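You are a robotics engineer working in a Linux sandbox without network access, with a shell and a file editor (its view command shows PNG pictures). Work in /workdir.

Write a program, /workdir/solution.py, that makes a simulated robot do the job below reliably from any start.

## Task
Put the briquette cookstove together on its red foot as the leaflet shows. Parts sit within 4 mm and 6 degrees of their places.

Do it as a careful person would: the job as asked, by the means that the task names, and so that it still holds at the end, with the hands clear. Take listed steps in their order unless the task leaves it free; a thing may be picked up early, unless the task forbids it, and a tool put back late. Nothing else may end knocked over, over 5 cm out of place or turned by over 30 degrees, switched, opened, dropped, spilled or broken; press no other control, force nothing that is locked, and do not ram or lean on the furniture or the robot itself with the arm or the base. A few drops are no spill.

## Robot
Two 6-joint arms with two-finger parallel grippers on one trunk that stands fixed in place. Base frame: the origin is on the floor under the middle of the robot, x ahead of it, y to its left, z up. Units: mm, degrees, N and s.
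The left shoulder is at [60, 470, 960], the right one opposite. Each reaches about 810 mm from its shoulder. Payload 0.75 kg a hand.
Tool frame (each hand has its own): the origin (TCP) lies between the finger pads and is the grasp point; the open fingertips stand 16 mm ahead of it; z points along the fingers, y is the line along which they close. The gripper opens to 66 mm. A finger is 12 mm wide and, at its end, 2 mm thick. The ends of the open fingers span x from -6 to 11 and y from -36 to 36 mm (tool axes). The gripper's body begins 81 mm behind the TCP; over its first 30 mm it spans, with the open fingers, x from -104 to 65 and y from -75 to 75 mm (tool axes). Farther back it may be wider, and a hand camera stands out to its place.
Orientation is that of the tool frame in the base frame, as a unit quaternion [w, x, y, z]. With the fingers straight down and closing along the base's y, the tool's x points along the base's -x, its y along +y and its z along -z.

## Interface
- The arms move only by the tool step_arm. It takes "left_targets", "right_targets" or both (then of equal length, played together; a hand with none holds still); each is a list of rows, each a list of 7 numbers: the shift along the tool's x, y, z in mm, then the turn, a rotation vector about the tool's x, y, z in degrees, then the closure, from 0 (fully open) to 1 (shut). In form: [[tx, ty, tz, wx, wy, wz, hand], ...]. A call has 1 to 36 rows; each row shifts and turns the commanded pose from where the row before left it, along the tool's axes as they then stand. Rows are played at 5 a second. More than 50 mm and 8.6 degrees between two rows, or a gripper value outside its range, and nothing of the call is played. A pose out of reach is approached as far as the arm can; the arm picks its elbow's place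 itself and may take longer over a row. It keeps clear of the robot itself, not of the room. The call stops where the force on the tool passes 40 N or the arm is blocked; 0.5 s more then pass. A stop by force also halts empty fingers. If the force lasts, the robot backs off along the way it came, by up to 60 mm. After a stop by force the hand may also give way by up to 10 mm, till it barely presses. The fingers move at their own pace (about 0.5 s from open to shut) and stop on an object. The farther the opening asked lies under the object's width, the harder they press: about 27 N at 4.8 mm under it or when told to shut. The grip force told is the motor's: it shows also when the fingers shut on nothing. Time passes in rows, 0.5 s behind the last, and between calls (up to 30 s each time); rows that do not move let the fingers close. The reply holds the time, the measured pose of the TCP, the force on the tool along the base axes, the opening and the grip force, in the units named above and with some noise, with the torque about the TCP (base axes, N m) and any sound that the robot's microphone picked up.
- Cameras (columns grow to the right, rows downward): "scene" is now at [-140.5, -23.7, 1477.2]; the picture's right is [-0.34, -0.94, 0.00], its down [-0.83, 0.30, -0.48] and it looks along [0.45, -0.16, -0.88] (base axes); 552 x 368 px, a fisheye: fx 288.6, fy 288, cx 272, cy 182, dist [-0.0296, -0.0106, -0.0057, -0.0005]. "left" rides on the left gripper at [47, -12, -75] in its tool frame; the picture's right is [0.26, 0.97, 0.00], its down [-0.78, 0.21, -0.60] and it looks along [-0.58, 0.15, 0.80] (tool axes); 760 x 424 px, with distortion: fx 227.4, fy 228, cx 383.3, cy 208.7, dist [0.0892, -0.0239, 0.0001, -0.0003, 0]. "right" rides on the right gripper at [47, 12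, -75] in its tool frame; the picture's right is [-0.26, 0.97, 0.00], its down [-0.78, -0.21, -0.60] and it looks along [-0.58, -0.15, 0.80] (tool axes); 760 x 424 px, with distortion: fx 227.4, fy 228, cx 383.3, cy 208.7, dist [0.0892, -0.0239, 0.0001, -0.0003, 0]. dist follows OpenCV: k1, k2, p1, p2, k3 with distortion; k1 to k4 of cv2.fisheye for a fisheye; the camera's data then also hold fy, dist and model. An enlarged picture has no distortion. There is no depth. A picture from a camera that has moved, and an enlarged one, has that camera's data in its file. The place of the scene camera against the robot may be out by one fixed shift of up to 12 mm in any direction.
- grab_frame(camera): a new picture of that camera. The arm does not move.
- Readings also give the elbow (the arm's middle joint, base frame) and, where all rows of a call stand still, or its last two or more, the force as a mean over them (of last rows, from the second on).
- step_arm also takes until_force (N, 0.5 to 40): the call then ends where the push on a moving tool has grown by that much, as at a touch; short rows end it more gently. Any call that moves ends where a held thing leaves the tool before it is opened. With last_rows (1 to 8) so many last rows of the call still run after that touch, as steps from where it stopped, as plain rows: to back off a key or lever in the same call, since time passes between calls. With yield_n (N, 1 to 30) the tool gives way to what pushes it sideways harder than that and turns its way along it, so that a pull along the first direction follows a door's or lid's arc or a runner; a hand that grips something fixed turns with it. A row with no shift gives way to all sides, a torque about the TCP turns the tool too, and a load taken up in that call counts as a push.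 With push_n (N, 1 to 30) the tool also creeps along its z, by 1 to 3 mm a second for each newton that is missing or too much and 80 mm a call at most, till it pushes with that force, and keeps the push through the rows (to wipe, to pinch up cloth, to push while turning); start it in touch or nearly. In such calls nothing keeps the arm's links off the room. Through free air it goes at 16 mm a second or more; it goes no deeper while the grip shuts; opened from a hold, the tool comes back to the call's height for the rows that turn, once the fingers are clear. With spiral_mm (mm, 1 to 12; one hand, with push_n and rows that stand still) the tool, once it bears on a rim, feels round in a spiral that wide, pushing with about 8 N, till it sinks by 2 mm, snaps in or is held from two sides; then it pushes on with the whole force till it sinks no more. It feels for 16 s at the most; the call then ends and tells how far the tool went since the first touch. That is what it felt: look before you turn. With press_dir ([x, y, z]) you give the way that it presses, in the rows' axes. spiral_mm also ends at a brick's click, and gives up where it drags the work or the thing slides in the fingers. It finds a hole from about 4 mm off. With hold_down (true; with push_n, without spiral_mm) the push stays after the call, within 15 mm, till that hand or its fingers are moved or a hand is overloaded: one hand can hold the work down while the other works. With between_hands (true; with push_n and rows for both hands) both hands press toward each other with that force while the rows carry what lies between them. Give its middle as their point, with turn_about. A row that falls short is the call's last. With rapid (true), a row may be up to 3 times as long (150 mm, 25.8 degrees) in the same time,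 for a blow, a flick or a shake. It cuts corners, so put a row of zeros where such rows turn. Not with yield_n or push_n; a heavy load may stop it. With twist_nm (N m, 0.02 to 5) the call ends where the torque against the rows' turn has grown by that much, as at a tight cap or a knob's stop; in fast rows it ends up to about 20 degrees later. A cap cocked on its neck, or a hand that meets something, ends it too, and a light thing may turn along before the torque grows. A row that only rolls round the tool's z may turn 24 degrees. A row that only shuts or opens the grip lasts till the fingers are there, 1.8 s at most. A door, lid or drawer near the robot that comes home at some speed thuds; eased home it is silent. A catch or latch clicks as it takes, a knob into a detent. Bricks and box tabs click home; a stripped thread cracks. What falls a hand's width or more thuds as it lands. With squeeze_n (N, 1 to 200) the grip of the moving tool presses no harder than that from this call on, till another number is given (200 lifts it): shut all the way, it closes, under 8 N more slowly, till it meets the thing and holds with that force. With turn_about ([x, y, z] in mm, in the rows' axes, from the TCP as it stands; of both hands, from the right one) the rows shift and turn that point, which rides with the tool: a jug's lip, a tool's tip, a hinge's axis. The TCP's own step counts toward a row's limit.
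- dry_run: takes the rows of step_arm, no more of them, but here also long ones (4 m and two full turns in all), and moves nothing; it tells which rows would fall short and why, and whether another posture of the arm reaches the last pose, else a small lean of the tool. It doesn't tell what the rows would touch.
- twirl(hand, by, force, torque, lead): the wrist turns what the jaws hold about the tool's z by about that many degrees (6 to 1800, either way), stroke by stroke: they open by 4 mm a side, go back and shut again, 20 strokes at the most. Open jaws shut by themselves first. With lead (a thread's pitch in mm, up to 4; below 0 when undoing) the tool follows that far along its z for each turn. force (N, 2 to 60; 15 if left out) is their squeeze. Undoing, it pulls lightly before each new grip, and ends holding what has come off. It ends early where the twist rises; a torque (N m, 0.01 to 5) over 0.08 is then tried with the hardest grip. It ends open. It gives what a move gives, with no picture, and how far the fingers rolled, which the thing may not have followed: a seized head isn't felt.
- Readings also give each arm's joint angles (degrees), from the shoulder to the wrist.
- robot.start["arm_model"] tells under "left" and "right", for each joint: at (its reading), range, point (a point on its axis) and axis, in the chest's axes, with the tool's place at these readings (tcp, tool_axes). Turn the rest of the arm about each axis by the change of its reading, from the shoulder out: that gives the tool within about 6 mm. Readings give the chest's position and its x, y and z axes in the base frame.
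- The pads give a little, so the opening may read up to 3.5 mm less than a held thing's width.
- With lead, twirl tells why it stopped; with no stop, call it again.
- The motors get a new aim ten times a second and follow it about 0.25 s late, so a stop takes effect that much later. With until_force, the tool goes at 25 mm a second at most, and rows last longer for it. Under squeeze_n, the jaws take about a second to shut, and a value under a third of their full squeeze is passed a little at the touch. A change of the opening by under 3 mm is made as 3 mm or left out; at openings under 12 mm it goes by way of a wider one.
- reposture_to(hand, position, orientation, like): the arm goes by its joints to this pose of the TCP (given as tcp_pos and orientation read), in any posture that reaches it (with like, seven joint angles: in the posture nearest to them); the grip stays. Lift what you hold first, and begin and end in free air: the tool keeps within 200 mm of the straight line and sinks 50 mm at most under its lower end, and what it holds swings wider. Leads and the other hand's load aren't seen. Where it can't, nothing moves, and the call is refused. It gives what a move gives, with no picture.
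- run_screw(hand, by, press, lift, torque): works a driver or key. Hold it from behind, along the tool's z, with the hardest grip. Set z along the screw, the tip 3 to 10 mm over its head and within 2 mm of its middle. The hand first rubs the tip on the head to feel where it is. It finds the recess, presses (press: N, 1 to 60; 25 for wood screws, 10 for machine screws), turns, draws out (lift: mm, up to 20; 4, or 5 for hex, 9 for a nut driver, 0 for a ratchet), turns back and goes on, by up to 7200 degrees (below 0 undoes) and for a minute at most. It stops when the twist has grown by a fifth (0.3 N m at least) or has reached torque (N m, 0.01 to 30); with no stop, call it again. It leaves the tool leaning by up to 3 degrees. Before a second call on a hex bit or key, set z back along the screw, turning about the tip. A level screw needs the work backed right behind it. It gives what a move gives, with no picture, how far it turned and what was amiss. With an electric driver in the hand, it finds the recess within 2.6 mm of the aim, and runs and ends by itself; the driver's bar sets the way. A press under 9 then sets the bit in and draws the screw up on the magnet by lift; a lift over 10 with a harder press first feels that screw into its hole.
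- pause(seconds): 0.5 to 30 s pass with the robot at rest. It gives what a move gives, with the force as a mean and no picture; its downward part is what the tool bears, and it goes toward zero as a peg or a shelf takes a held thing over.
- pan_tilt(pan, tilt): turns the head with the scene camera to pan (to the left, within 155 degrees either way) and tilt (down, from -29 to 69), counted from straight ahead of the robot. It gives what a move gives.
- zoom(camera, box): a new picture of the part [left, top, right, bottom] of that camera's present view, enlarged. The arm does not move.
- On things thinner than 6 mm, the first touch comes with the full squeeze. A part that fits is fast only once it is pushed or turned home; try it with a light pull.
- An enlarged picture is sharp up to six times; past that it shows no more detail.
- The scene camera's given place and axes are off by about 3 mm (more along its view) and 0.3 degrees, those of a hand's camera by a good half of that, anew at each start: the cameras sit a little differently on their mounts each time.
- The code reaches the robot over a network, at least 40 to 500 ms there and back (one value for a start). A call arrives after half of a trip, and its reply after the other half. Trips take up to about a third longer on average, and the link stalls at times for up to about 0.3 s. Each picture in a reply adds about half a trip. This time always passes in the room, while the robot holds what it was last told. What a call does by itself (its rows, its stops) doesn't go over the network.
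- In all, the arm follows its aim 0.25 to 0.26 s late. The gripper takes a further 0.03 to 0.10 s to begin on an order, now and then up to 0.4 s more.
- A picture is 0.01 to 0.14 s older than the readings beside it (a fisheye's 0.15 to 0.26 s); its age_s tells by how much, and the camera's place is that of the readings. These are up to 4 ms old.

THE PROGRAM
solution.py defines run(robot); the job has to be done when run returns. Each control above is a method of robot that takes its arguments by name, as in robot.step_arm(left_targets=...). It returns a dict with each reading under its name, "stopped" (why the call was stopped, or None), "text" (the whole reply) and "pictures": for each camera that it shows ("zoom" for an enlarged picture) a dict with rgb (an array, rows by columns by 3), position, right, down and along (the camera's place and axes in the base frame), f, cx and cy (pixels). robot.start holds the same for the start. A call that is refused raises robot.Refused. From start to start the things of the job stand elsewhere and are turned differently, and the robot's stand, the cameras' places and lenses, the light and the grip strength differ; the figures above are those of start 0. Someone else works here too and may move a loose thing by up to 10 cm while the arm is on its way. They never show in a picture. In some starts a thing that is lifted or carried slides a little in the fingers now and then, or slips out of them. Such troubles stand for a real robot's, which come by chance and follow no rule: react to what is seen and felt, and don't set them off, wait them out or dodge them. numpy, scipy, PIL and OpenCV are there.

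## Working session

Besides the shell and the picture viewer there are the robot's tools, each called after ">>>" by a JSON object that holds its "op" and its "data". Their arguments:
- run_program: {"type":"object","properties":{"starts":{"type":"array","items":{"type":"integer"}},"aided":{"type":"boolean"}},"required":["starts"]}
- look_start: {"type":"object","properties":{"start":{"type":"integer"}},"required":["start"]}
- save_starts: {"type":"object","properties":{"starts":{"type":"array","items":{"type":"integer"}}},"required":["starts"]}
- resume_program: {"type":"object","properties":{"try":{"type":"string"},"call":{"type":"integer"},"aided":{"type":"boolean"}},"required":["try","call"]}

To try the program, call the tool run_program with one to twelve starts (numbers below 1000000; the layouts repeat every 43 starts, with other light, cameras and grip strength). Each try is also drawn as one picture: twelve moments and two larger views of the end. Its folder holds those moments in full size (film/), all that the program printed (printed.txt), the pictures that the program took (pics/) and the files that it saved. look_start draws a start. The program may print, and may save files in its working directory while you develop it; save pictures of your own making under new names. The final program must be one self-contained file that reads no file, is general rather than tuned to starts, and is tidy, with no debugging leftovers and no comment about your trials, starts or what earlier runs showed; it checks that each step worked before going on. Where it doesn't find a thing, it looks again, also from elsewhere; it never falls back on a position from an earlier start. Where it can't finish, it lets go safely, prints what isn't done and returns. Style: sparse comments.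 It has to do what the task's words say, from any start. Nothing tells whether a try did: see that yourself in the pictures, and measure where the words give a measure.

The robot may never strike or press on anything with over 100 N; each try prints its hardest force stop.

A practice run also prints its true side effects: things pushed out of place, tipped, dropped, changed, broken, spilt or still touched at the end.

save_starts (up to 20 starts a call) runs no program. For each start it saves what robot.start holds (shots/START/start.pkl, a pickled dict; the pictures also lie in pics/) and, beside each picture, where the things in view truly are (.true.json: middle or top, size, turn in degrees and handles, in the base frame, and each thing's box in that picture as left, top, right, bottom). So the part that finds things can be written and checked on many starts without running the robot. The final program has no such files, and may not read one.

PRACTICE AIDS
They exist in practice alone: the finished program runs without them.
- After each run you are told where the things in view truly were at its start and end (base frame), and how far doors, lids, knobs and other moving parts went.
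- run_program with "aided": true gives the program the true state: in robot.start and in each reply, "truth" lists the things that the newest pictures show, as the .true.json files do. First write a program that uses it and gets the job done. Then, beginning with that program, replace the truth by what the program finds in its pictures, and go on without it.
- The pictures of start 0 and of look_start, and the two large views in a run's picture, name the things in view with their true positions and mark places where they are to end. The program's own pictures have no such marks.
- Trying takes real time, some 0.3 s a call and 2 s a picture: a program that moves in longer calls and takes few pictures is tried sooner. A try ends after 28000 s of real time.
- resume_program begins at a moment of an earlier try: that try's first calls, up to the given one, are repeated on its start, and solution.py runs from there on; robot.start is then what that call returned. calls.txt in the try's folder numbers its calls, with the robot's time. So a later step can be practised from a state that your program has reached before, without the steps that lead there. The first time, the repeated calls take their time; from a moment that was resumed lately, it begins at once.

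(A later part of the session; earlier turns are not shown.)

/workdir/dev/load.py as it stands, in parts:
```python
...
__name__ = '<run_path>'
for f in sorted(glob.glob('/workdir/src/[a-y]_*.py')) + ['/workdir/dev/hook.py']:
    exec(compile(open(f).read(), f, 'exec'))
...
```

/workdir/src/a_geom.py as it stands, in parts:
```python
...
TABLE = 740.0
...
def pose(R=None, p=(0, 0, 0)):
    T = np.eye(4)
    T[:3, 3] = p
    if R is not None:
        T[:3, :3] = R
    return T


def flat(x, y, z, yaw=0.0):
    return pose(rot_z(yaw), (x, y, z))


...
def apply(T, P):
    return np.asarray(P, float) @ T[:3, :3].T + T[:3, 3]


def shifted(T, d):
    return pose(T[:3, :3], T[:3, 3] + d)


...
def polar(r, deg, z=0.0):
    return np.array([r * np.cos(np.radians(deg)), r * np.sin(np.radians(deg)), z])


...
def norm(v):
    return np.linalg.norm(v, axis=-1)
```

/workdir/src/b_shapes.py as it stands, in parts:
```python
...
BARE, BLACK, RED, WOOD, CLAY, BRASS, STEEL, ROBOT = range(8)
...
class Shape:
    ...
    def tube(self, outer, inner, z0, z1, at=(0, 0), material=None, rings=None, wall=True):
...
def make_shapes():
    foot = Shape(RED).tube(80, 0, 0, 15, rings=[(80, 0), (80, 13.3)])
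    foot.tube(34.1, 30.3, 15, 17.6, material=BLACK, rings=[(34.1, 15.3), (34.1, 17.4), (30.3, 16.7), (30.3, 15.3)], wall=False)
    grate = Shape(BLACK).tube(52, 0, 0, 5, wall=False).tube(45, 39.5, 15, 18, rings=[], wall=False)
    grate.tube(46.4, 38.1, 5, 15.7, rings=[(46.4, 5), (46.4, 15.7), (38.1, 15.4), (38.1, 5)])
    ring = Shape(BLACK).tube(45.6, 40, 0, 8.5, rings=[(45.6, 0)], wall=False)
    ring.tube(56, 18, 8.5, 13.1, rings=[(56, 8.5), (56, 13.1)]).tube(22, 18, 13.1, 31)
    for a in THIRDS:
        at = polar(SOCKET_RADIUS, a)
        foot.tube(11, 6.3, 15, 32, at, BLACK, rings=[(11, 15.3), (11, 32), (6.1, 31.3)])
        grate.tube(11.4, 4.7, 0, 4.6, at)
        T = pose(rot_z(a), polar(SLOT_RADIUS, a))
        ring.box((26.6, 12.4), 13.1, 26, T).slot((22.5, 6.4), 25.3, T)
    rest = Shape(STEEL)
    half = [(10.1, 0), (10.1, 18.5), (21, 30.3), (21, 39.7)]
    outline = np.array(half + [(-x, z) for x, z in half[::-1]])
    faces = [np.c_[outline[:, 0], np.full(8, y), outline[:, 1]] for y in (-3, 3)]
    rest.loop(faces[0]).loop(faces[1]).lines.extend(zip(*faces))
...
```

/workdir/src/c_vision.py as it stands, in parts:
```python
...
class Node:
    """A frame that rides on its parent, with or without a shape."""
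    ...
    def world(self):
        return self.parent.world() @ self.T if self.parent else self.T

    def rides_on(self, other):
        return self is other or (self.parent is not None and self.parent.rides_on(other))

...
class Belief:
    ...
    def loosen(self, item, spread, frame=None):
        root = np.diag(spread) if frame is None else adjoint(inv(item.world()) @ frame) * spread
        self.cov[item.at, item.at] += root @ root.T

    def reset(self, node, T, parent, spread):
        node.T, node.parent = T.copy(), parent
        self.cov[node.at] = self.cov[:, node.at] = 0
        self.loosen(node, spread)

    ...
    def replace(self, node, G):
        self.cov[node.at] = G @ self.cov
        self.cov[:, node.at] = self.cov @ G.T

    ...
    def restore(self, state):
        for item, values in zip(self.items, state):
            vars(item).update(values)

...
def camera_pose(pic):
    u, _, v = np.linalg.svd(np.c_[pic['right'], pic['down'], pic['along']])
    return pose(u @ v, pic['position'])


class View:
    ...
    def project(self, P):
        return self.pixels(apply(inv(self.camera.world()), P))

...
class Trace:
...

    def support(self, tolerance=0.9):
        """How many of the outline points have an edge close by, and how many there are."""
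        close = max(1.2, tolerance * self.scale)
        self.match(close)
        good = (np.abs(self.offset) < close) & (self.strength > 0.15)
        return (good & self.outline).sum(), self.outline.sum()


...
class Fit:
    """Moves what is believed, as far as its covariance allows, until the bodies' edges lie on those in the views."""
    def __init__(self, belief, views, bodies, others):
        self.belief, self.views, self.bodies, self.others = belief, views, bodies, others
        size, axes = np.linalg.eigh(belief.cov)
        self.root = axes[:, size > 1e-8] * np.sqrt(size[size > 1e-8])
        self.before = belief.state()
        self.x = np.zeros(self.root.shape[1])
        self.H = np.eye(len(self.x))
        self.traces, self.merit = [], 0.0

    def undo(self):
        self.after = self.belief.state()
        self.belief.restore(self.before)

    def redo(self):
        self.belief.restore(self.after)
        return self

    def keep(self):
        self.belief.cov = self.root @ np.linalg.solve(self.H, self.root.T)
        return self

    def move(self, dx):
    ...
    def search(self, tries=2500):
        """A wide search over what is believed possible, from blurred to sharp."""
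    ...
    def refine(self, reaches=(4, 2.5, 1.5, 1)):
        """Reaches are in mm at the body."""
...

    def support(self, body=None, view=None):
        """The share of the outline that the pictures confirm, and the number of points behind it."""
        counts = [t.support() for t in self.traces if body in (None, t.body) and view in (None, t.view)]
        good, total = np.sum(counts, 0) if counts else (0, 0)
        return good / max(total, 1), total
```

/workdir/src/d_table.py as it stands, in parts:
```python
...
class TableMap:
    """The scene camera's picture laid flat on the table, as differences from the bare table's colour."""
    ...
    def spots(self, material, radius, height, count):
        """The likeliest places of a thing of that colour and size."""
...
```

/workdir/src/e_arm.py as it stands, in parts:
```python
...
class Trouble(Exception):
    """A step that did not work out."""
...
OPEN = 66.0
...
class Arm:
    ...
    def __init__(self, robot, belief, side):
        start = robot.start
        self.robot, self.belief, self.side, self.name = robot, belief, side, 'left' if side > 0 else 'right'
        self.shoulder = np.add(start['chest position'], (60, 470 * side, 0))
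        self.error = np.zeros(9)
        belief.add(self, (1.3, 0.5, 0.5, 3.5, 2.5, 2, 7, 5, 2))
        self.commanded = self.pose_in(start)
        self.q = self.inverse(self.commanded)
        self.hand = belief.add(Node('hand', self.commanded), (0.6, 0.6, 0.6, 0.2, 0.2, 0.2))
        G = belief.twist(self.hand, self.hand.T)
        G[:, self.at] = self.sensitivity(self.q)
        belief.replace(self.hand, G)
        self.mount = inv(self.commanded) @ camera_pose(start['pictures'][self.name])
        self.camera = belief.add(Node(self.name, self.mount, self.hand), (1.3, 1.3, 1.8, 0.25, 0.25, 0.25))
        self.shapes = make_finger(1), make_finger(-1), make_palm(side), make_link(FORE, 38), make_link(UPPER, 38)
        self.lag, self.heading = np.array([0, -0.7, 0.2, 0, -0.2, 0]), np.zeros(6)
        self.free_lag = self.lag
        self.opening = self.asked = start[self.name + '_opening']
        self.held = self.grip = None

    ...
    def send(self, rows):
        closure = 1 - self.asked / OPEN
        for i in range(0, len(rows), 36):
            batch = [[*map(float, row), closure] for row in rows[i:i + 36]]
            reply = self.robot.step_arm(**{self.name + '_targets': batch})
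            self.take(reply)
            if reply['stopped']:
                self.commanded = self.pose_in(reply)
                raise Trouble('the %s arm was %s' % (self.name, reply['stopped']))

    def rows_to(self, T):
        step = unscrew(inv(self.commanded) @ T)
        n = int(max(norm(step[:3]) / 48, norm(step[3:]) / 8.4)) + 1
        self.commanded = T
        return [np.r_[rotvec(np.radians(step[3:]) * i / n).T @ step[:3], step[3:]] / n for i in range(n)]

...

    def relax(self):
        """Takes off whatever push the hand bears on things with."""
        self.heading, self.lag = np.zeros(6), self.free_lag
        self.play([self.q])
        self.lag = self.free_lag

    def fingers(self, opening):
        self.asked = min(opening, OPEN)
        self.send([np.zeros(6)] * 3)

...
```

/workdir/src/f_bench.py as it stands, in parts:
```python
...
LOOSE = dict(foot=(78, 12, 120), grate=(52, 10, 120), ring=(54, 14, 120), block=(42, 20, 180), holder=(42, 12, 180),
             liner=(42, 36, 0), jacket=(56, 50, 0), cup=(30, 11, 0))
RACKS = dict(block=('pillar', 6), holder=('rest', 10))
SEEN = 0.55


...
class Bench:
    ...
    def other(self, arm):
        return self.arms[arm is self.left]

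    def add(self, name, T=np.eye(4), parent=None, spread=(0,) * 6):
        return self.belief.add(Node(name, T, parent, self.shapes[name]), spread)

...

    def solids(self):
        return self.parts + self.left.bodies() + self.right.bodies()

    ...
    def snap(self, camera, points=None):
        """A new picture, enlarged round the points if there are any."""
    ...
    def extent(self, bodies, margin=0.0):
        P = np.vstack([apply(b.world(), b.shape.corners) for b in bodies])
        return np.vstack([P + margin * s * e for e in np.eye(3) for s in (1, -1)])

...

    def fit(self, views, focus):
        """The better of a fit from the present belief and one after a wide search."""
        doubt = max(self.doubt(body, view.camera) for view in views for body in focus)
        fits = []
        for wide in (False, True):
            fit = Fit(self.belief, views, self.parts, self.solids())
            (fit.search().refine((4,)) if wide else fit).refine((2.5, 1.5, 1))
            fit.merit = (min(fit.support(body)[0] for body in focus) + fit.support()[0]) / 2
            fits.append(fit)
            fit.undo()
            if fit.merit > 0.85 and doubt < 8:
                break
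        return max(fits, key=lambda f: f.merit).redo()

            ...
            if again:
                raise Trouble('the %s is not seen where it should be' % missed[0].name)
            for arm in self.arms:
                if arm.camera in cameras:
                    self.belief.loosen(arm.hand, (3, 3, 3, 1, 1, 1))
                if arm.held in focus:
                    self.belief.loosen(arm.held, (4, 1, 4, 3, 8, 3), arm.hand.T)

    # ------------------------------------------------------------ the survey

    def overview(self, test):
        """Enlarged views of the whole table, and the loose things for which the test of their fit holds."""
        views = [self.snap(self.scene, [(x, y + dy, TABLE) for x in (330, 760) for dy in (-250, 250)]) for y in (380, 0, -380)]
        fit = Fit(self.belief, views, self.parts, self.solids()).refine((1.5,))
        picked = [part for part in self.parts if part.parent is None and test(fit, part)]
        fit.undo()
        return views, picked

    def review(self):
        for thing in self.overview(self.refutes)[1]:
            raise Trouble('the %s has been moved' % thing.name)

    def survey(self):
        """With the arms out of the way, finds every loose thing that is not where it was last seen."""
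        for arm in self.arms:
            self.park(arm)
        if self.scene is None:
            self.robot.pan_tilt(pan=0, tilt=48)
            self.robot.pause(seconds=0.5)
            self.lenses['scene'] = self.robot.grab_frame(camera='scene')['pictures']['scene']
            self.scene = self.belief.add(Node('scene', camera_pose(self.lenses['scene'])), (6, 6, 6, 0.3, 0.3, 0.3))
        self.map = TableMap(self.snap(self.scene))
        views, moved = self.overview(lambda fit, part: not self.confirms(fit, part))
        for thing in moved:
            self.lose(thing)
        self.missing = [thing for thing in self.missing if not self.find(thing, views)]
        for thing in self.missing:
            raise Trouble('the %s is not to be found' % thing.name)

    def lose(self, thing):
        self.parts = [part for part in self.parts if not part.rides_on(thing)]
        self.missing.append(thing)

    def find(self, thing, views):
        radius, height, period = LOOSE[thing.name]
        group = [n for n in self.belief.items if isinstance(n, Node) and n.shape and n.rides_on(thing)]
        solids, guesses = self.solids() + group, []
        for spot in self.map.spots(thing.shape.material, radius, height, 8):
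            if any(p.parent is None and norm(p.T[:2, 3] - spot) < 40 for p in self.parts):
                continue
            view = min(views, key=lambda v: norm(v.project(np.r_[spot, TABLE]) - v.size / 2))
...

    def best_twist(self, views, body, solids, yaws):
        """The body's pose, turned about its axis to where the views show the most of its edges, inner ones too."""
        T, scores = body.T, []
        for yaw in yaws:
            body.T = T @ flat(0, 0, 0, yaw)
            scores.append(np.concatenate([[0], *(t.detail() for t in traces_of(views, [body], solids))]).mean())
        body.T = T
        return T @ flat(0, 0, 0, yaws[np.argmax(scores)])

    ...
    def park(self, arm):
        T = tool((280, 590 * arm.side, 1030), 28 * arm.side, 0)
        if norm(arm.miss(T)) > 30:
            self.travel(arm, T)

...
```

View /workdir/pics/a.png

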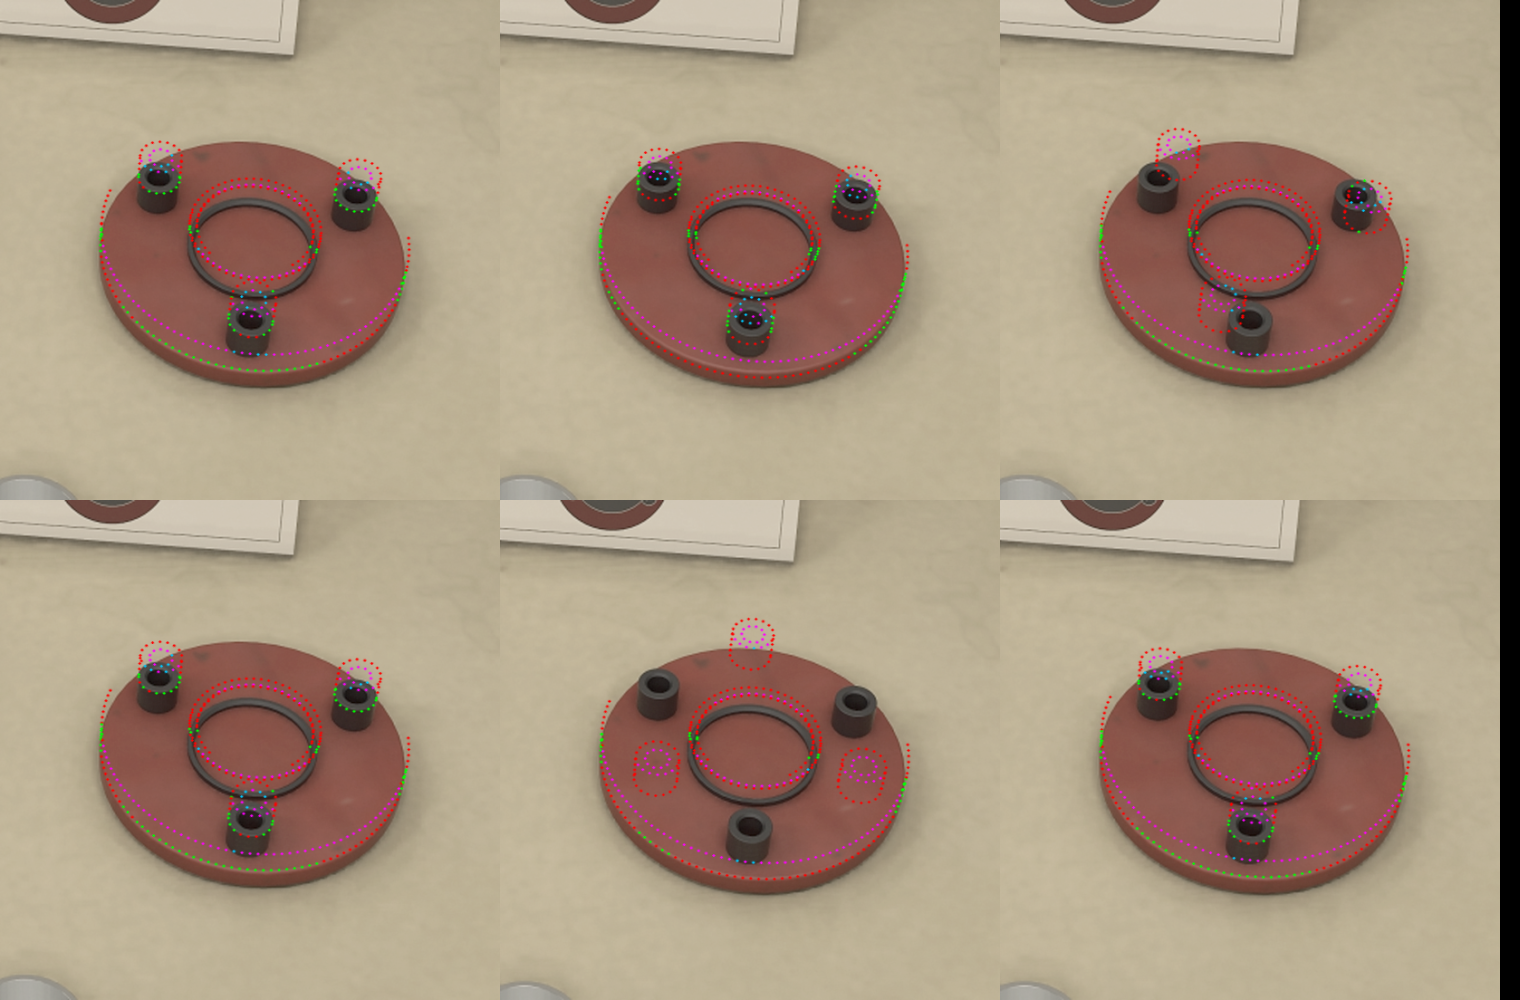

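```bash
cd /workdir && cat > dev/ed.py <<'EOF'
def sub(path, old, new):
    s = open(path).read()
    assert s.count(old) == 1, (path, old, s.count(old))
    open(path, 'w').write(s.replace(old, new))
def between(path, start, end, new):
    s = open(path).read()
    i = s.index(start); j = s.index(end, i) if end else len(s)
    open(path, 'w').write(s[:i] + new + s[j:])
A, B, C, D, E, F, G = ('/workdir/src/' + n + '.py' for n in 'a_geom b_shapes c_vision d_table e_arm f_bench g_job'.split())
EOF
python - <<'EOF'
exec(open('/workdir/dev/ed.py').read())
sub(B, '''tube(80, 0, 0, 15, rings=[(80, 0), (80, 13.3)])
    foot.tube(34.1, 30.3, 15, 17.6, material=BLACK, rings=[(34.1, 15.3), (34.1, 17.4), (30.3, 16.7), (30.3, 15.3)], wall=False)''',
'''tube(80, 0, 0, 14.4, rings=[(80, 0.5), (80, 13.3)])
    foot.tube(34.1, 30.3, 14, 17.6, material=BLACK, rings=[(34.1, 14.7), (34.1, 17.5), (30.3, 16.8), (30.3, 15.3)], wall=False)''')
sub(B, "foot.tube(11, 6.3, 15, 32, at, BLACK, rings=[(11, 15.3),", "foot.tube(11, 6.3, 14, 32, at, BLACK, rings=[(11, 14.7),")

# vision
sub(C, '''        self.traces, self.merit = [], 0.0

    def undo(self):
        self.after = self.belief.state()
        self.belief.restore(self.before)

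    def redo(self):
        self.belief.restore(self.after)
        return self

    def keep(self):
        self.belief.cov = self.root @ np.linalg.solve(self.H, self.root.T)
        return self
''', '''        self.traces, self.merit, self.missed = [], 0.0, []

    def undo(self):
        self.after = self.belief.state()
        self.belief.restore(self.before)
        return self

    def adopt(self):
        self.belief.restore(self.after)
        self.belief.cov = self.root @ np.linalg.solve(self.H, self.root.T)
        return self
''')
sub(C, '''    def support(self, body=None, view=None):
        """The share of the outline that the pictures confirm, and the number of points behind it."""
        counts = [t.support() for t in self.traces if body in (None, t.body) and view in (None, t.view)]
        good, total = np.sum(counts, 0) if counts else (0, 0)
        return good / max(total, 1), total
''', '''    def support(self, body=None, tolerance=0.9):
        """The share of the outline that the pictures confirm, and the number of points behind it."""
        counts = [t.support(tolerance) for t in self.traces if body in (None, t.body)]
        good, total = np.sum(counts, 0) if counts else (0, 0)
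        return good / max(total, 1), total

    def confirms(self, body):
        share, count = self.support(body)
        return share > 0.55 and count >= 10

    def refutes(self, body, tolerance=0.9):
        share, count = self.support(body, tolerance)
        return share < 0.45 and count >= 20
''')
sub(C, '''    def support(self, tolerance=0.9):
        """How many''', '''    def support(self, tolerance):
        """How many''')
sub(C, '''    def reset(self, node, T, parent, spread):''', '''    def stir(self, node, shift, turn):
        """Allows for a slide and a turn on the level."""
        self.loosen(node, (shift, shift, 0, 0, 0, turn), pose(p=apply(node.world(), node.shape.centre)))

    def reset(self, node, T, parent, spread=(0,) * 6):''')

# arm
sub(E, "closure = 1 - self.asked / OPEN", "closure = max(1 - self.asked / OPEN, 0.0)")
sub(E, "        self.asked = min(opening, OPEN)\n", "        self.asked = opening\n")
sub(E, '''    def relax(self):''', '''    def wiggle(self, radius):
        """Leads the hand once round a small level circle."""
        start = self.commanded
        way = [shifted(start, polar(radius, a)) for a in range(0, 361, 45)] + [start, start]
        self.send([row for T in way for row in self.rows_to(T)])

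    def relax(self):''')
sub(E, "self.held = self.grip = None", "self.held = self.grip = self.taken = None")

# bench
sub(F, "SEEN = 0.55\n", "")
between(F, "    def fit(self, views, focus):", "    # ------------------------------------------------------------ the survey", '''    def fit(self, views, focus, bodies=None):
        """The better of a fit from the present belief and one after a wide search; it is not yet adopted."""
        doubt = max(self.doubt(body, view.camera) for view in views for body in focus)
        fits = []
        for wide in (False, True):
            fit = Fit(self.belief, views, bodies or self.parts, self.solids())
            (fit.search().refine((4,)) if wide else fit).refine((2.5, 1.5, 1))
            fit.missed = [body for body in focus if not fit.confirms(body)]
            fit.merit = (min(fit.support(body)[0] for body in focus) + fit.support()[0]) / 2 - 0.2 * bool(fit.missed)
            fits.append(fit.undo())
            if fit.merit > 0.85 and doubt < 8:
                break
        return max(fits, key=lambda f: f.merit)

    def loose_fit(self, views, focus):
        """A fit that allows for hands that are further off than believed, and for a part that has slid in the fingers."""
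        state = self.belief.state()
        for arm in self.arms:
            self.belief.loosen(arm.hand, (3, 3, 3, 1, 1, 1))
        for arm in self.arms:
            if arm.held in focus:
                standing = [part for part in self.parts if not part.rides_on(arm.held)]
                if len(focus) > 1:
                    self.fit(views, [body for body in focus if body in standing], standing).adopt()
                self.belief.reset(arm.held, arm.taken, arm.hand)
                self.belief.loosen(arm.held, (4.5, 1, 4.5, 3, 10, 3), arm.hand.T)
        fit = self.fit(views, focus)
        self.belief.restore(state)
        return fit

    def look(self, cameras, focus, points):
        """Fits all that the cameras see round the points. The bodies in focus have to be where they are believed to be."""
        for thing in self.loose():
            self.belief.stir(thing, 0.15, 0.1)
        views = [self.snap(c, None if max(self.doubt(b, c) for b in focus) > 14 else points) for c in cameras]
        fit = self.fit(views, focus)
        if fit.merit < 0.85:
            second = self.loose_fit(views, focus)
            fit = second if second.merit > fit.merit + 0.03 else fit
        if fit.missed:
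            raise Trouble('the %s is not seen where it should be' % fit.missed[0].name)
        fit.adopt()
        doubted = [thing for thing in self.loose() if fit.refutes(thing)]
        for thing in doubted:
            self.belief.stir(thing, 3, 2)
        if doubted:
            self.review()

''')
sub(F, '''    def solids(self):''', '''    def loose(self):
        return [p for p in self.parts if p.parent is None]

    def solids(self):''')
between(F, "    def overview(self, test):", "    def best_twist(", '''    def overview(self, test):
        """Enlarged views of the whole table, and the loose things for which the test of their fit holds."""
        views = [self.snap(self.scene, [(x, y + dy, TABLE) for x in (330, 760) for dy in (-250, 250)]) for y in (380, 0, -380)]
        fit = Fit(self.belief, views, self.parts, self.solids()).refine((1.5,))
        picked = [thing for thing in self.loose() if test(fit, thing)]
        fit.undo()
        return views, picked

    def review(self):
        for thing in self.overview(lambda fit, thing: fit.refutes(thing, 4))[1]:
            raise Trouble('the %s has been moved' % thing.name)

    def survey(self):
        """With the arms out of the way, finds every loose thing that is not where it was last seen."""
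        for arm in self.arms:
            self.park(arm)
        if self.scene is None:
            self.robot.pan_tilt(pan=0, tilt=48)
            self.robot.pause(seconds=0.5)
            self.lenses['scene'] = self.robot.grab_frame(camera='scene')['pictures']['scene']
            self.scene = self.belief.add(Node('scene', camera_pose(self.lenses['scene'])), (6, 6, 6, 0.3, 0.3, 0.3))
        self.map = TableMap(self.snap(self.scene))
        views, moved = self.overview(lambda fit, thing: fit.support(thing)[1] >= 20 and not fit.confirms(thing))
        for thing in moved:
            self.lose(thing)
        self.missing = [thing for thing in self.missing if not self.find(thing, views)]
        for thing in self.missing:
            raise Trouble('the %s is not to be found' % thing.name)

    def lose(self, thing):
        self.parts = [part for part in self.parts if not part.rides_on(thing)]
        self.missing.append(thing)

    def find(self, thing, views):
        radius, height, period = LOOSE[thing.name]
        group = [n for n in self.belief.items if isinstance(n, Node) and n.shape and n.rides_on(thing)]
        solids, guesses = self.solids() + group, []
        for spot in self.map.spots(thing.shape.material, radius, height, 8):
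            if any(norm(other.T[:2, 3] - spot) < 40 for other in self.loose()):
                continue
            view = min(views, key=lambda v: norm(v.project(np.r_[spot, TABLE]) - v.size / 2))
            for yaw in range(0, period or 1, 30):
                self.belief.reset(thing, flat(*spot, TABLE, yaw), None, (22, 22, 0, 0, 0, 10 if period else 0))
                fit = Fit(self.belief, [view], group, solids).search(1200).refine((5, 2.5, 1.5))
                share, count = fit.support()
                guesses.append((share * min(count / 60, 1), thing.T))
                fit.undo()
            if max(share for share, _ in guesses) > 0.75:
                break
        for _, T in sorted(guesses, key=lambda g: -g[0])[:3]:
            self.belief.reset(thing, T, None, (5, 5, 0, 0, 0, 3 if period else 0))
            views = [self.snap(self.scene, self.extent(group, 15))]
            Fit(self.belief, views, group, solids).search(1200).refine((4, 2))
            if period == 120:
                thing.T = self.best_twist(views, [thing], solids, range(-60, 60, 3))
            if len(group) > 1:
                thing.T = self.best_twist(views, group, solids, range(0, 360, period or 360))
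            fit = Fit(self.belief, views, group, solids).refine()
            if fit.confirms(thing):
                fit.undo().adopt()
                self.parts += group
                return True
            fit.undo()
        return False

''')
EOF
grep -n "def best_twist" -A12 src/f_bench.py
```

```text
201:    def best_twist(self, views, body, solids, yaws):
202-        """The body's pose, turned about its axis to where the views show the most of its edges, inner ones too."""
203-        T, scores = body.T, []
204-        for yaw in yaws:
205-            body.T = T @ flat(0, 0, 0, yaw)
206-            scores.append(np.concatenate([[0], *(t.detail() for t in traces_of(views, [body], solids))]).mean())
207-        body.T = T
208-        return T @ flat(0, 0, 0, yaws[np.argmax(scores)])
209-
210-    # ------------------------------------------------------------ travelling
211-
212-    def obstacles(self, arm):
213-        return [p for p in self.parts if not p.rides_on(arm.hand)] + [self.leaflet] + self.other(arm).bodies()
```

```bash
cd /workdir && wc -l src/*.py dev/*.py && cat src/a_geom.py src/b_shapes.py
```

```text
    97 src/a_geom.py
   195 src/b_shapes.py
   340 src/c_vision.py
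    46 src/d_table.py
   210 src/e_arm.py
   288 src/f_bench.py
   482 src/g_job.py
    78 dev/base.py
     7 dev/cal.py
    38 dev/cal2.py
    12 dev/d12.py
    53 dev/dims.py
    71 dev/dims2.py
    10 dev/dist.py
    45 dev/dry.py
    35 dev/e1.py
    24 dev/e2.py
    37 dev/e3.py
    23 dev/e4.py
    38 dev/e5.py
    32 dev/e6.py
     9 dev/ed.py
    21 dev/edge2.py
    22 dev/edges.py
    17 dev/fd.py
    21 dev/fing.py
    10 dev/fr.py
    30 dev/geo.py
    91 dev/hook.py
    23 dev/lays.py
    28 dev/load.py
    11 dev/ls.py
     6 dev/pl.py
    19 dev/pl2.py
    24 dev/reach.py
    10 dev/reach2.py
     6 dev/rect.py
    17 dev/rg.py
    22 dev/rv.py
    14 dev/sv.py
    18 dev/sv2.py
    42 dev/vz.py
  2622 total
"""Assembles the ring briquette cookstove: all parts are located by fitting their edges in the cameras' pictures."""
from collections import Counter, namedtuple
from contextlib import suppress
from itertools import product

import cv2
import numpy as np
from scipy.spatial import ConvexHull
from scipy.spatial.transform import Rotation

TABLE = 740.0
UP = np.array([0.0, 0.0, 1.0])


# ---------------------------------------------------------------- geometry

def rotvec(v):
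    return cv2.Rodrigues(np.asarray(v, float).reshape(3, 1))[0]


def turn_of(R):
    return Rotation.from_matrix(R).as_rotvec()


def rot_z(deg):
    c, s = np.cos(np.radians(deg)), np.sin(np.radians(deg))
    return np.array([[c, -s, 0], [s, c, 0], [0, 0, 1.0]])


def rot_y(deg):
    c, s = np.cos(np.radians(deg)), np.sin(np.radians(deg))
    return np.array([[c, 0, s], [0, 1.0, 0], [-s, 0, c]])


def pose(R=None, p=(0, 0, 0)):
    T = np.eye(4)
    T[:3, 3] = p
    if R is not None:
        T[:3, :3] = R
    return T


def flat(x, y, z, yaw=0.0):
    return pose(rot_z(yaw), (x, y, z))


def inv(T):
    return pose(T[:3, :3].T, -T[:3, :3].T @ T[:3, 3])


def screw(d):
    return pose(rotvec(np.radians(d[3:])), d[:3])


def unscrew(T):
    return np.r_[T[:3, 3], np.degrees(turn_of(T[:3, :3]))]


def adjoint(T):
    R = T[:3, :3]
    return np.block([[R, np.radians(np.cross(T[:3, 3], R.T).T)], [np.zeros((3, 3)), R]])


def apply(T, P):
    return np.asarray(P, float) @ T[:3, :3].T + T[:3, 3]


def shifted(T, d):
    return pose(T[:3, :3], T[:3, 3] + d)


def yaw_of(T):
    return np.degrees(np.arctan2(T[1, 0] - T[0, 1], T[0, 0] + T[1, 1]))


def lean_of(T):
    return np.degrees(np.arccos(np.clip(T[2, 2], -1, 1)))


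def bearing(d):
    return np.degrees(np.arctan2(d[1], d[0]))


def polar(r, deg, z=0.0):
    return np.array([r * np.cos(np.radians(deg)), r * np.sin(np.radians(deg)), z])


def wrap(deg, period=360.0):
    return (deg + period / 2) % period - period / 2


def unit(v):
    return v / (np.linalg.norm(v, axis=-1, keepdims=True) + 1e-12)


def norm(v):
    return np.linalg.norm(v, axis=-1)


# ---------------------------------------------------------------- shapes of the parts

BARE, BLACK, RED, WOOD, CLAY, BRASS, STEEL, ROBOT = range(8)
# Brightness, red over green and green over blue of each material, as logarithms against the table's.
TINT = np.array([[0, 0, 0], [-1.2, -0.07, -0.2], [-0.85, 0.55, -0.15], [-0.4, 0.2, 0.25], [-0.3, 0.2, 0.08],
                 [-0.5, 0.2, 0.6], [-0.15, -0.03, -0.1], [-1.4, -0.07, -0.2]])
CHANNELS = np.array([1.0, 1.6, 1.3])


class Shape:
    """Solids (tubes along z, convex blocks) with the edges that a camera can see on them."""

    def __init__(self, material):
        self.material = material
        self.tubes, self.blocks, self.rings, self.lines, self.walls = [], [], [], [], []
        self.corners = np.zeros((0, 3))

    def tube(self, outer, inner, z0, z1, at=(0, 0), material=None, rings=None, wall=True):
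        self.tubes.append((at[0], at[1], outer, inner, z0, z1, self.material if material is None else material))
        if rings is None:
            rings = [(outer, z0), (outer, z1)] + ([(inner, z1)] if inner else [])
        self.rings += [(at[0], at[1], r, z) for r, z in rings]
        if wall:
            self.walls.append((at[0], at[1], outer, z0, z1))
        return self.enclose([polar(outer * 1.05, a, z) + [at[0], at[1], 0] for a in range(0, 360, 30) for z in (z0, z1)])

    def block(self, points):
        planes = np.unique(ConvexHull(points).equations.round(4), axis=0)
        self.blocks.append((planes, self.material))
        return self.enclose(points)

    def box(self, size, z0, z1, T=np.eye(4)):
        x, y = size[0] / 2, size[1] / 2
        low, high = (apply(T, [(x, y, z), (-x, y, z), (-x, -y, z), (x, -y, z)]) for z in (z0, z1))
        self.lines += list(zip(low, high))
        return self.loop(low).loop(high).block(np.vstack([low, high]))

    def slot(self, size, z, T):
        x, y = size[0] / 2, size[1] / 2
        return self.loop(apply(T, [(x, y, z), (-x, y, z), (-x, -y, z), (x, -y, z)]))

    def loop(self, points):
        points = np.array(points, float)
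        self.lines += list(zip(points, np.roll(points, 1, 0)))
        return self

    def enclose(self, points):
        self.corners = np.vstack([self.corners, points])
        self.centre = (self.corners.min(0) + self.corners.max(0)) / 2
        self.radius = norm(self.corners - self.centre).max()
        self.height = self.corners[:, 2].max()
        return self

    def edges(self, eye, gap):
        """Points along the edges and outlines as seen from eye, their tangents, and which edge each lies on."""
        P, D = [], []
        for x, y, r, z in self.rings:
            n = max(10, int(2 * np.pi * r / gap))
            a = (np.arange(n) + 0.5) * 2 * np.pi / n
            P.append(np.c_[x + r * np.cos(a), y + r * np.sin(a), np.full(n, z)])
            D.append(np.c_[-np.sin(a), np.cos(a), np.zeros(n)])
        lines = list(self.lines)
        for x, y, r, z0, z1 in self.walls:
            d = eye[:2] - (x, y)
            if norm(d) > r * 1.02:
                for side in (1, -1):
                    p = polar(r, bearing(d) + side * np.degrees(np.arccos(r / norm(d)))) + [x, y, 0]
                    lines.append((p + z0 * UP, p + z1 * UP))
        for a, b in lines:
            n = max(1, int(norm(b - a) / gap))
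            P.append(a + (b - a) * ((np.arange(n) + 0.5) / n)[:, None])
            D.append(np.tile(unit(b - a), (n, 1)))
        return np.vstack(P), np.vstack(D), np.repeat(np.arange(len(P)), [len(p) for p in P])

    def cast(self, eye, rays, grow=0.0):
        """Where along each ray it first meets the shape (grown by so much), and the material there."""
        best, what = np.full(len(rays), np.inf), np.zeros(len(rays), int)

        def meet(t0, t1, material):
            t = np.where((t0 < t1) & (t0 > 0), t0, np.inf)
            what[t < best] = material
            np.minimum(best, t, out=best)

        dz = np.where(np.abs(rays[:, 2]) < 1e-9, 1e-9, rays[:, 2])
        aa = rays[:, 0] ** 2 + rays[:, 1] ** 2 + 1e-12
        for x, y, outer, inner, z0, z1, material in self.tubes:
            o = eye[:2] - (x, y)
            mid = -(rays[:, :2] @ o) / aa
            miss = o @ o - mid ** 2 * aa
            half = np.sqrt(np.maximum((outer + grow) ** 2 - miss, 0) / aa)
            za, zb = (z0 - grow - eye[2]) / dz, (z1 + grow - eye[2]) / dz
            t0, t1 = np.maximum(np.minimum(za, zb), mid - half), np.minimum(np.maximum(za, zb), mid + half)
            if inner > max(grow, 0):
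                hole = np.sqrt(np.maximum((inner - grow) ** 2 - miss, 0) / aa)
                meet(t0, np.minimum(t1, mid - hole), material)
                t0 = np.maximum(t0, mid + hole)
            meet(t0, t1, material)
        for planes, material in self.blocks:
            slope = rays @ planes[:, :3].T
            slope[np.abs(slope) < 1e-9] = 1e-9
            t = (grow - planes[:, 3] - planes[:, :3] @ eye) / slope
            meet(np.where(slope < 0, t, -np.inf).max(1), np.where(slope > 0, t, np.inf).min(1), material)
        return best, what

    def distance(self, P):
        best = np.full(len(P), np.inf)
        for x, y, outer, inner, z0, z1, _ in self.tubes:
            r = np.hypot(P[:, 0] - x, P[:, 1] - y)
            a = np.maximum(r - outer, inner - r) if inner else r - outer
            b = np.maximum(z0 - P[:, 2], P[:, 2] - z1)
            best = np.minimum(best, np.where((a > 0) & (b > 0), np.hypot(a, b), np.maximum(a, b)))
        for planes, _ in self.blocks:
            best = np.minimum(best, (P @ planes[:, :3].T + planes[:, 3]).max(1))
        return best

    def skin(self, gap):
        """Points spread over the surface."""
        axes = [np.arange(a - gap / 4, b + gap, gap) for a, b in zip(self.corners.min(0), self.corners.max(0))]
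        P = np.stack(np.meshgrid(*axes), -1).reshape(-1, 3)
        P = P[np.abs(self.distance(P)) < 0.6 * gap]
        for _ in range(3):
            d = self.distance(P)
            P = P - d[:, None] * unit(np.stack([self.distance(P + 0.01 * e) - d for e in np.eye(3)], 1))
        return P


THIRDS = (0, 120, 240)
SOCKET_RADIUS, SLOT_RADIUS, RACK_PITCH = 60.2, 40.0, 48.0


def make_shapes():
    foot = Shape(RED).tube(80, 0, 0, 14.4, rings=[(80, 0.5), (80, 13.3)])
    foot.tube(34.1, 30.3, 14, 17.6, material=BLACK, rings=[(34.1, 14.7), (34.1, 17.5), (30.3, 16.8), (30.3, 15.3)], wall=False)
    grate = Shape(BLACK).tube(52, 0, 0, 5, wall=False).tube(45, 39.5, 15, 18, rings=[], wall=False)
    grate.tube(46.4, 38.1, 5, 15.7, rings=[(46.4, 5), (46.4, 15.7), (38.1, 15.4), (38.1, 5)])
    ring = Shape(BLACK).tube(45.6, 40, 0, 8.5, rings=[(45.6, 0)], wall=False)
    ring.tube(56, 18, 8.5, 13.1, rings=[(56, 8.5), (56, 13.1)]).tube(22, 18, 13.1, 31)
    for a in THIRDS:
        at = polar(SOCKET_RADIUS, a)
        foot.tube(11, 6.3, 14, 32, at, BLACK, rings=[(11, 14.7), (11, 32), (6.1, 31.3)])
        grate.tube(11.4, 4.7, 0, 4.6, at)
        T = pose(rot_z(a), polar(SLOT_RADIUS, a))
        ring.box((26.6, 12.4), 13.1, 26, T).slot((22.5, 6.4), 25.3, T)
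    rest = Shape(STEEL)
    half = [(10.1, 0), (10.1, 18.5), (21, 30.3), (21, 39.7)]
    outline = np.array(half + [(-x, z) for x, z in half[::-1]])
    faces = [np.c_[outline[:, 0], np.full(8, y), outline[:, 1]] for y in (-3, 3)]
    rest.loop(faces[0]).loop(faces[1]).lines.extend(zip(*faces))
    rest.block(np.vstack([f[1:7] for f in faces])).block(np.vstack([f[[0, 1, 6, 7]] for f in faces]))
    pillar = Shape(BRASS).tube(5.8, 0, 0, 50.7).tube(3.7, 0, 50.7, 62.3, rings=[])
    pillar.tube(2.6, 0, 62.3, 64, rings=[(2.5, 64)], wall=False)
    block = Shape(WOOD).box((55, 150), 0, 26)
    holder = Shape(WOOD).box((55, 150), 0, 10)
    for k in (-1, 0, 1):
        block.rings.append((0, k * RACK_PITCH, 7, 26))
        holder.box((32, 17.5), 10, 22, flat(0, k * RACK_PITCH, 0))
    shapes = dict(
        foot=foot, grate=grate, ring=ring, rest=rest, block=block, holder=holder,
        cup=Shape(STEEL).tube(29, 26.2, 0, 22).tube(27, 0, 0, 3, rings=[], wall=False),
        pillar=pillar,
        liner=Shape(CLAY).tube(37, 29, 0, 72),
        jacket=Shape(STEEL).tube(50, 47, 0, 100))
    for shape in shapes.values():
        shape.points = shape.skin(np.clip(shape.radius / 9, 4, 8))
    return shapes


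def section(z, x0, x1, y0, y1):
    return [(x, y, z) for x in (x0, x1) for y in (y0, y1)]


def make_finger(side):
    cuts = [section(16, -3, 6.5, 0, 2.5), section(-30, -21, 22, 3, 27), section(-50, -30, 33, 4, 33),
            section(-59, -30, 33, 5, 33), section(-60, -23, 24, 5, 31), section(-81, -23, 24, 5, 31)]
    tip, stem = (np.vstack(group) * [1, side, 1] for group in (cuts[:2], cuts[1:4]))
    finger = Shape(ROBOT).block(tip).block(stem).block(np.vstack(cuts[4:]) * [1, side, 1])
    finger.points = np.vstack([tip, Shape(ROBOT).block(tip).skin(4), Shape(ROBOT).block(stem).skin(9)])
    return finger


def make_palm(side):
    palm = Shape(ROBOT)
    for z0, z1, *rest in ((-81, -113, -24, 24, -78, 78), (-113, -220, -30, 30, -30, 30), (-88, -140, -106, -58, -23, 23),
                          (-115, -145, -60, -30, -15, 15), (-72, -100, 42, 67, *sorted((-side * 2, -side * 26)))):
        palm.block(np.array(section(z0, *rest) + section(z1, *rest)))
    palm.points = np.vstack([palm.corners, palm.skin(16)])
    return palm


def make_link(length, radius):
    link = Shape(ROBOT).tube(radius, 0, -20, length + 20)
    link.points = link.skin(30)
    return link
```

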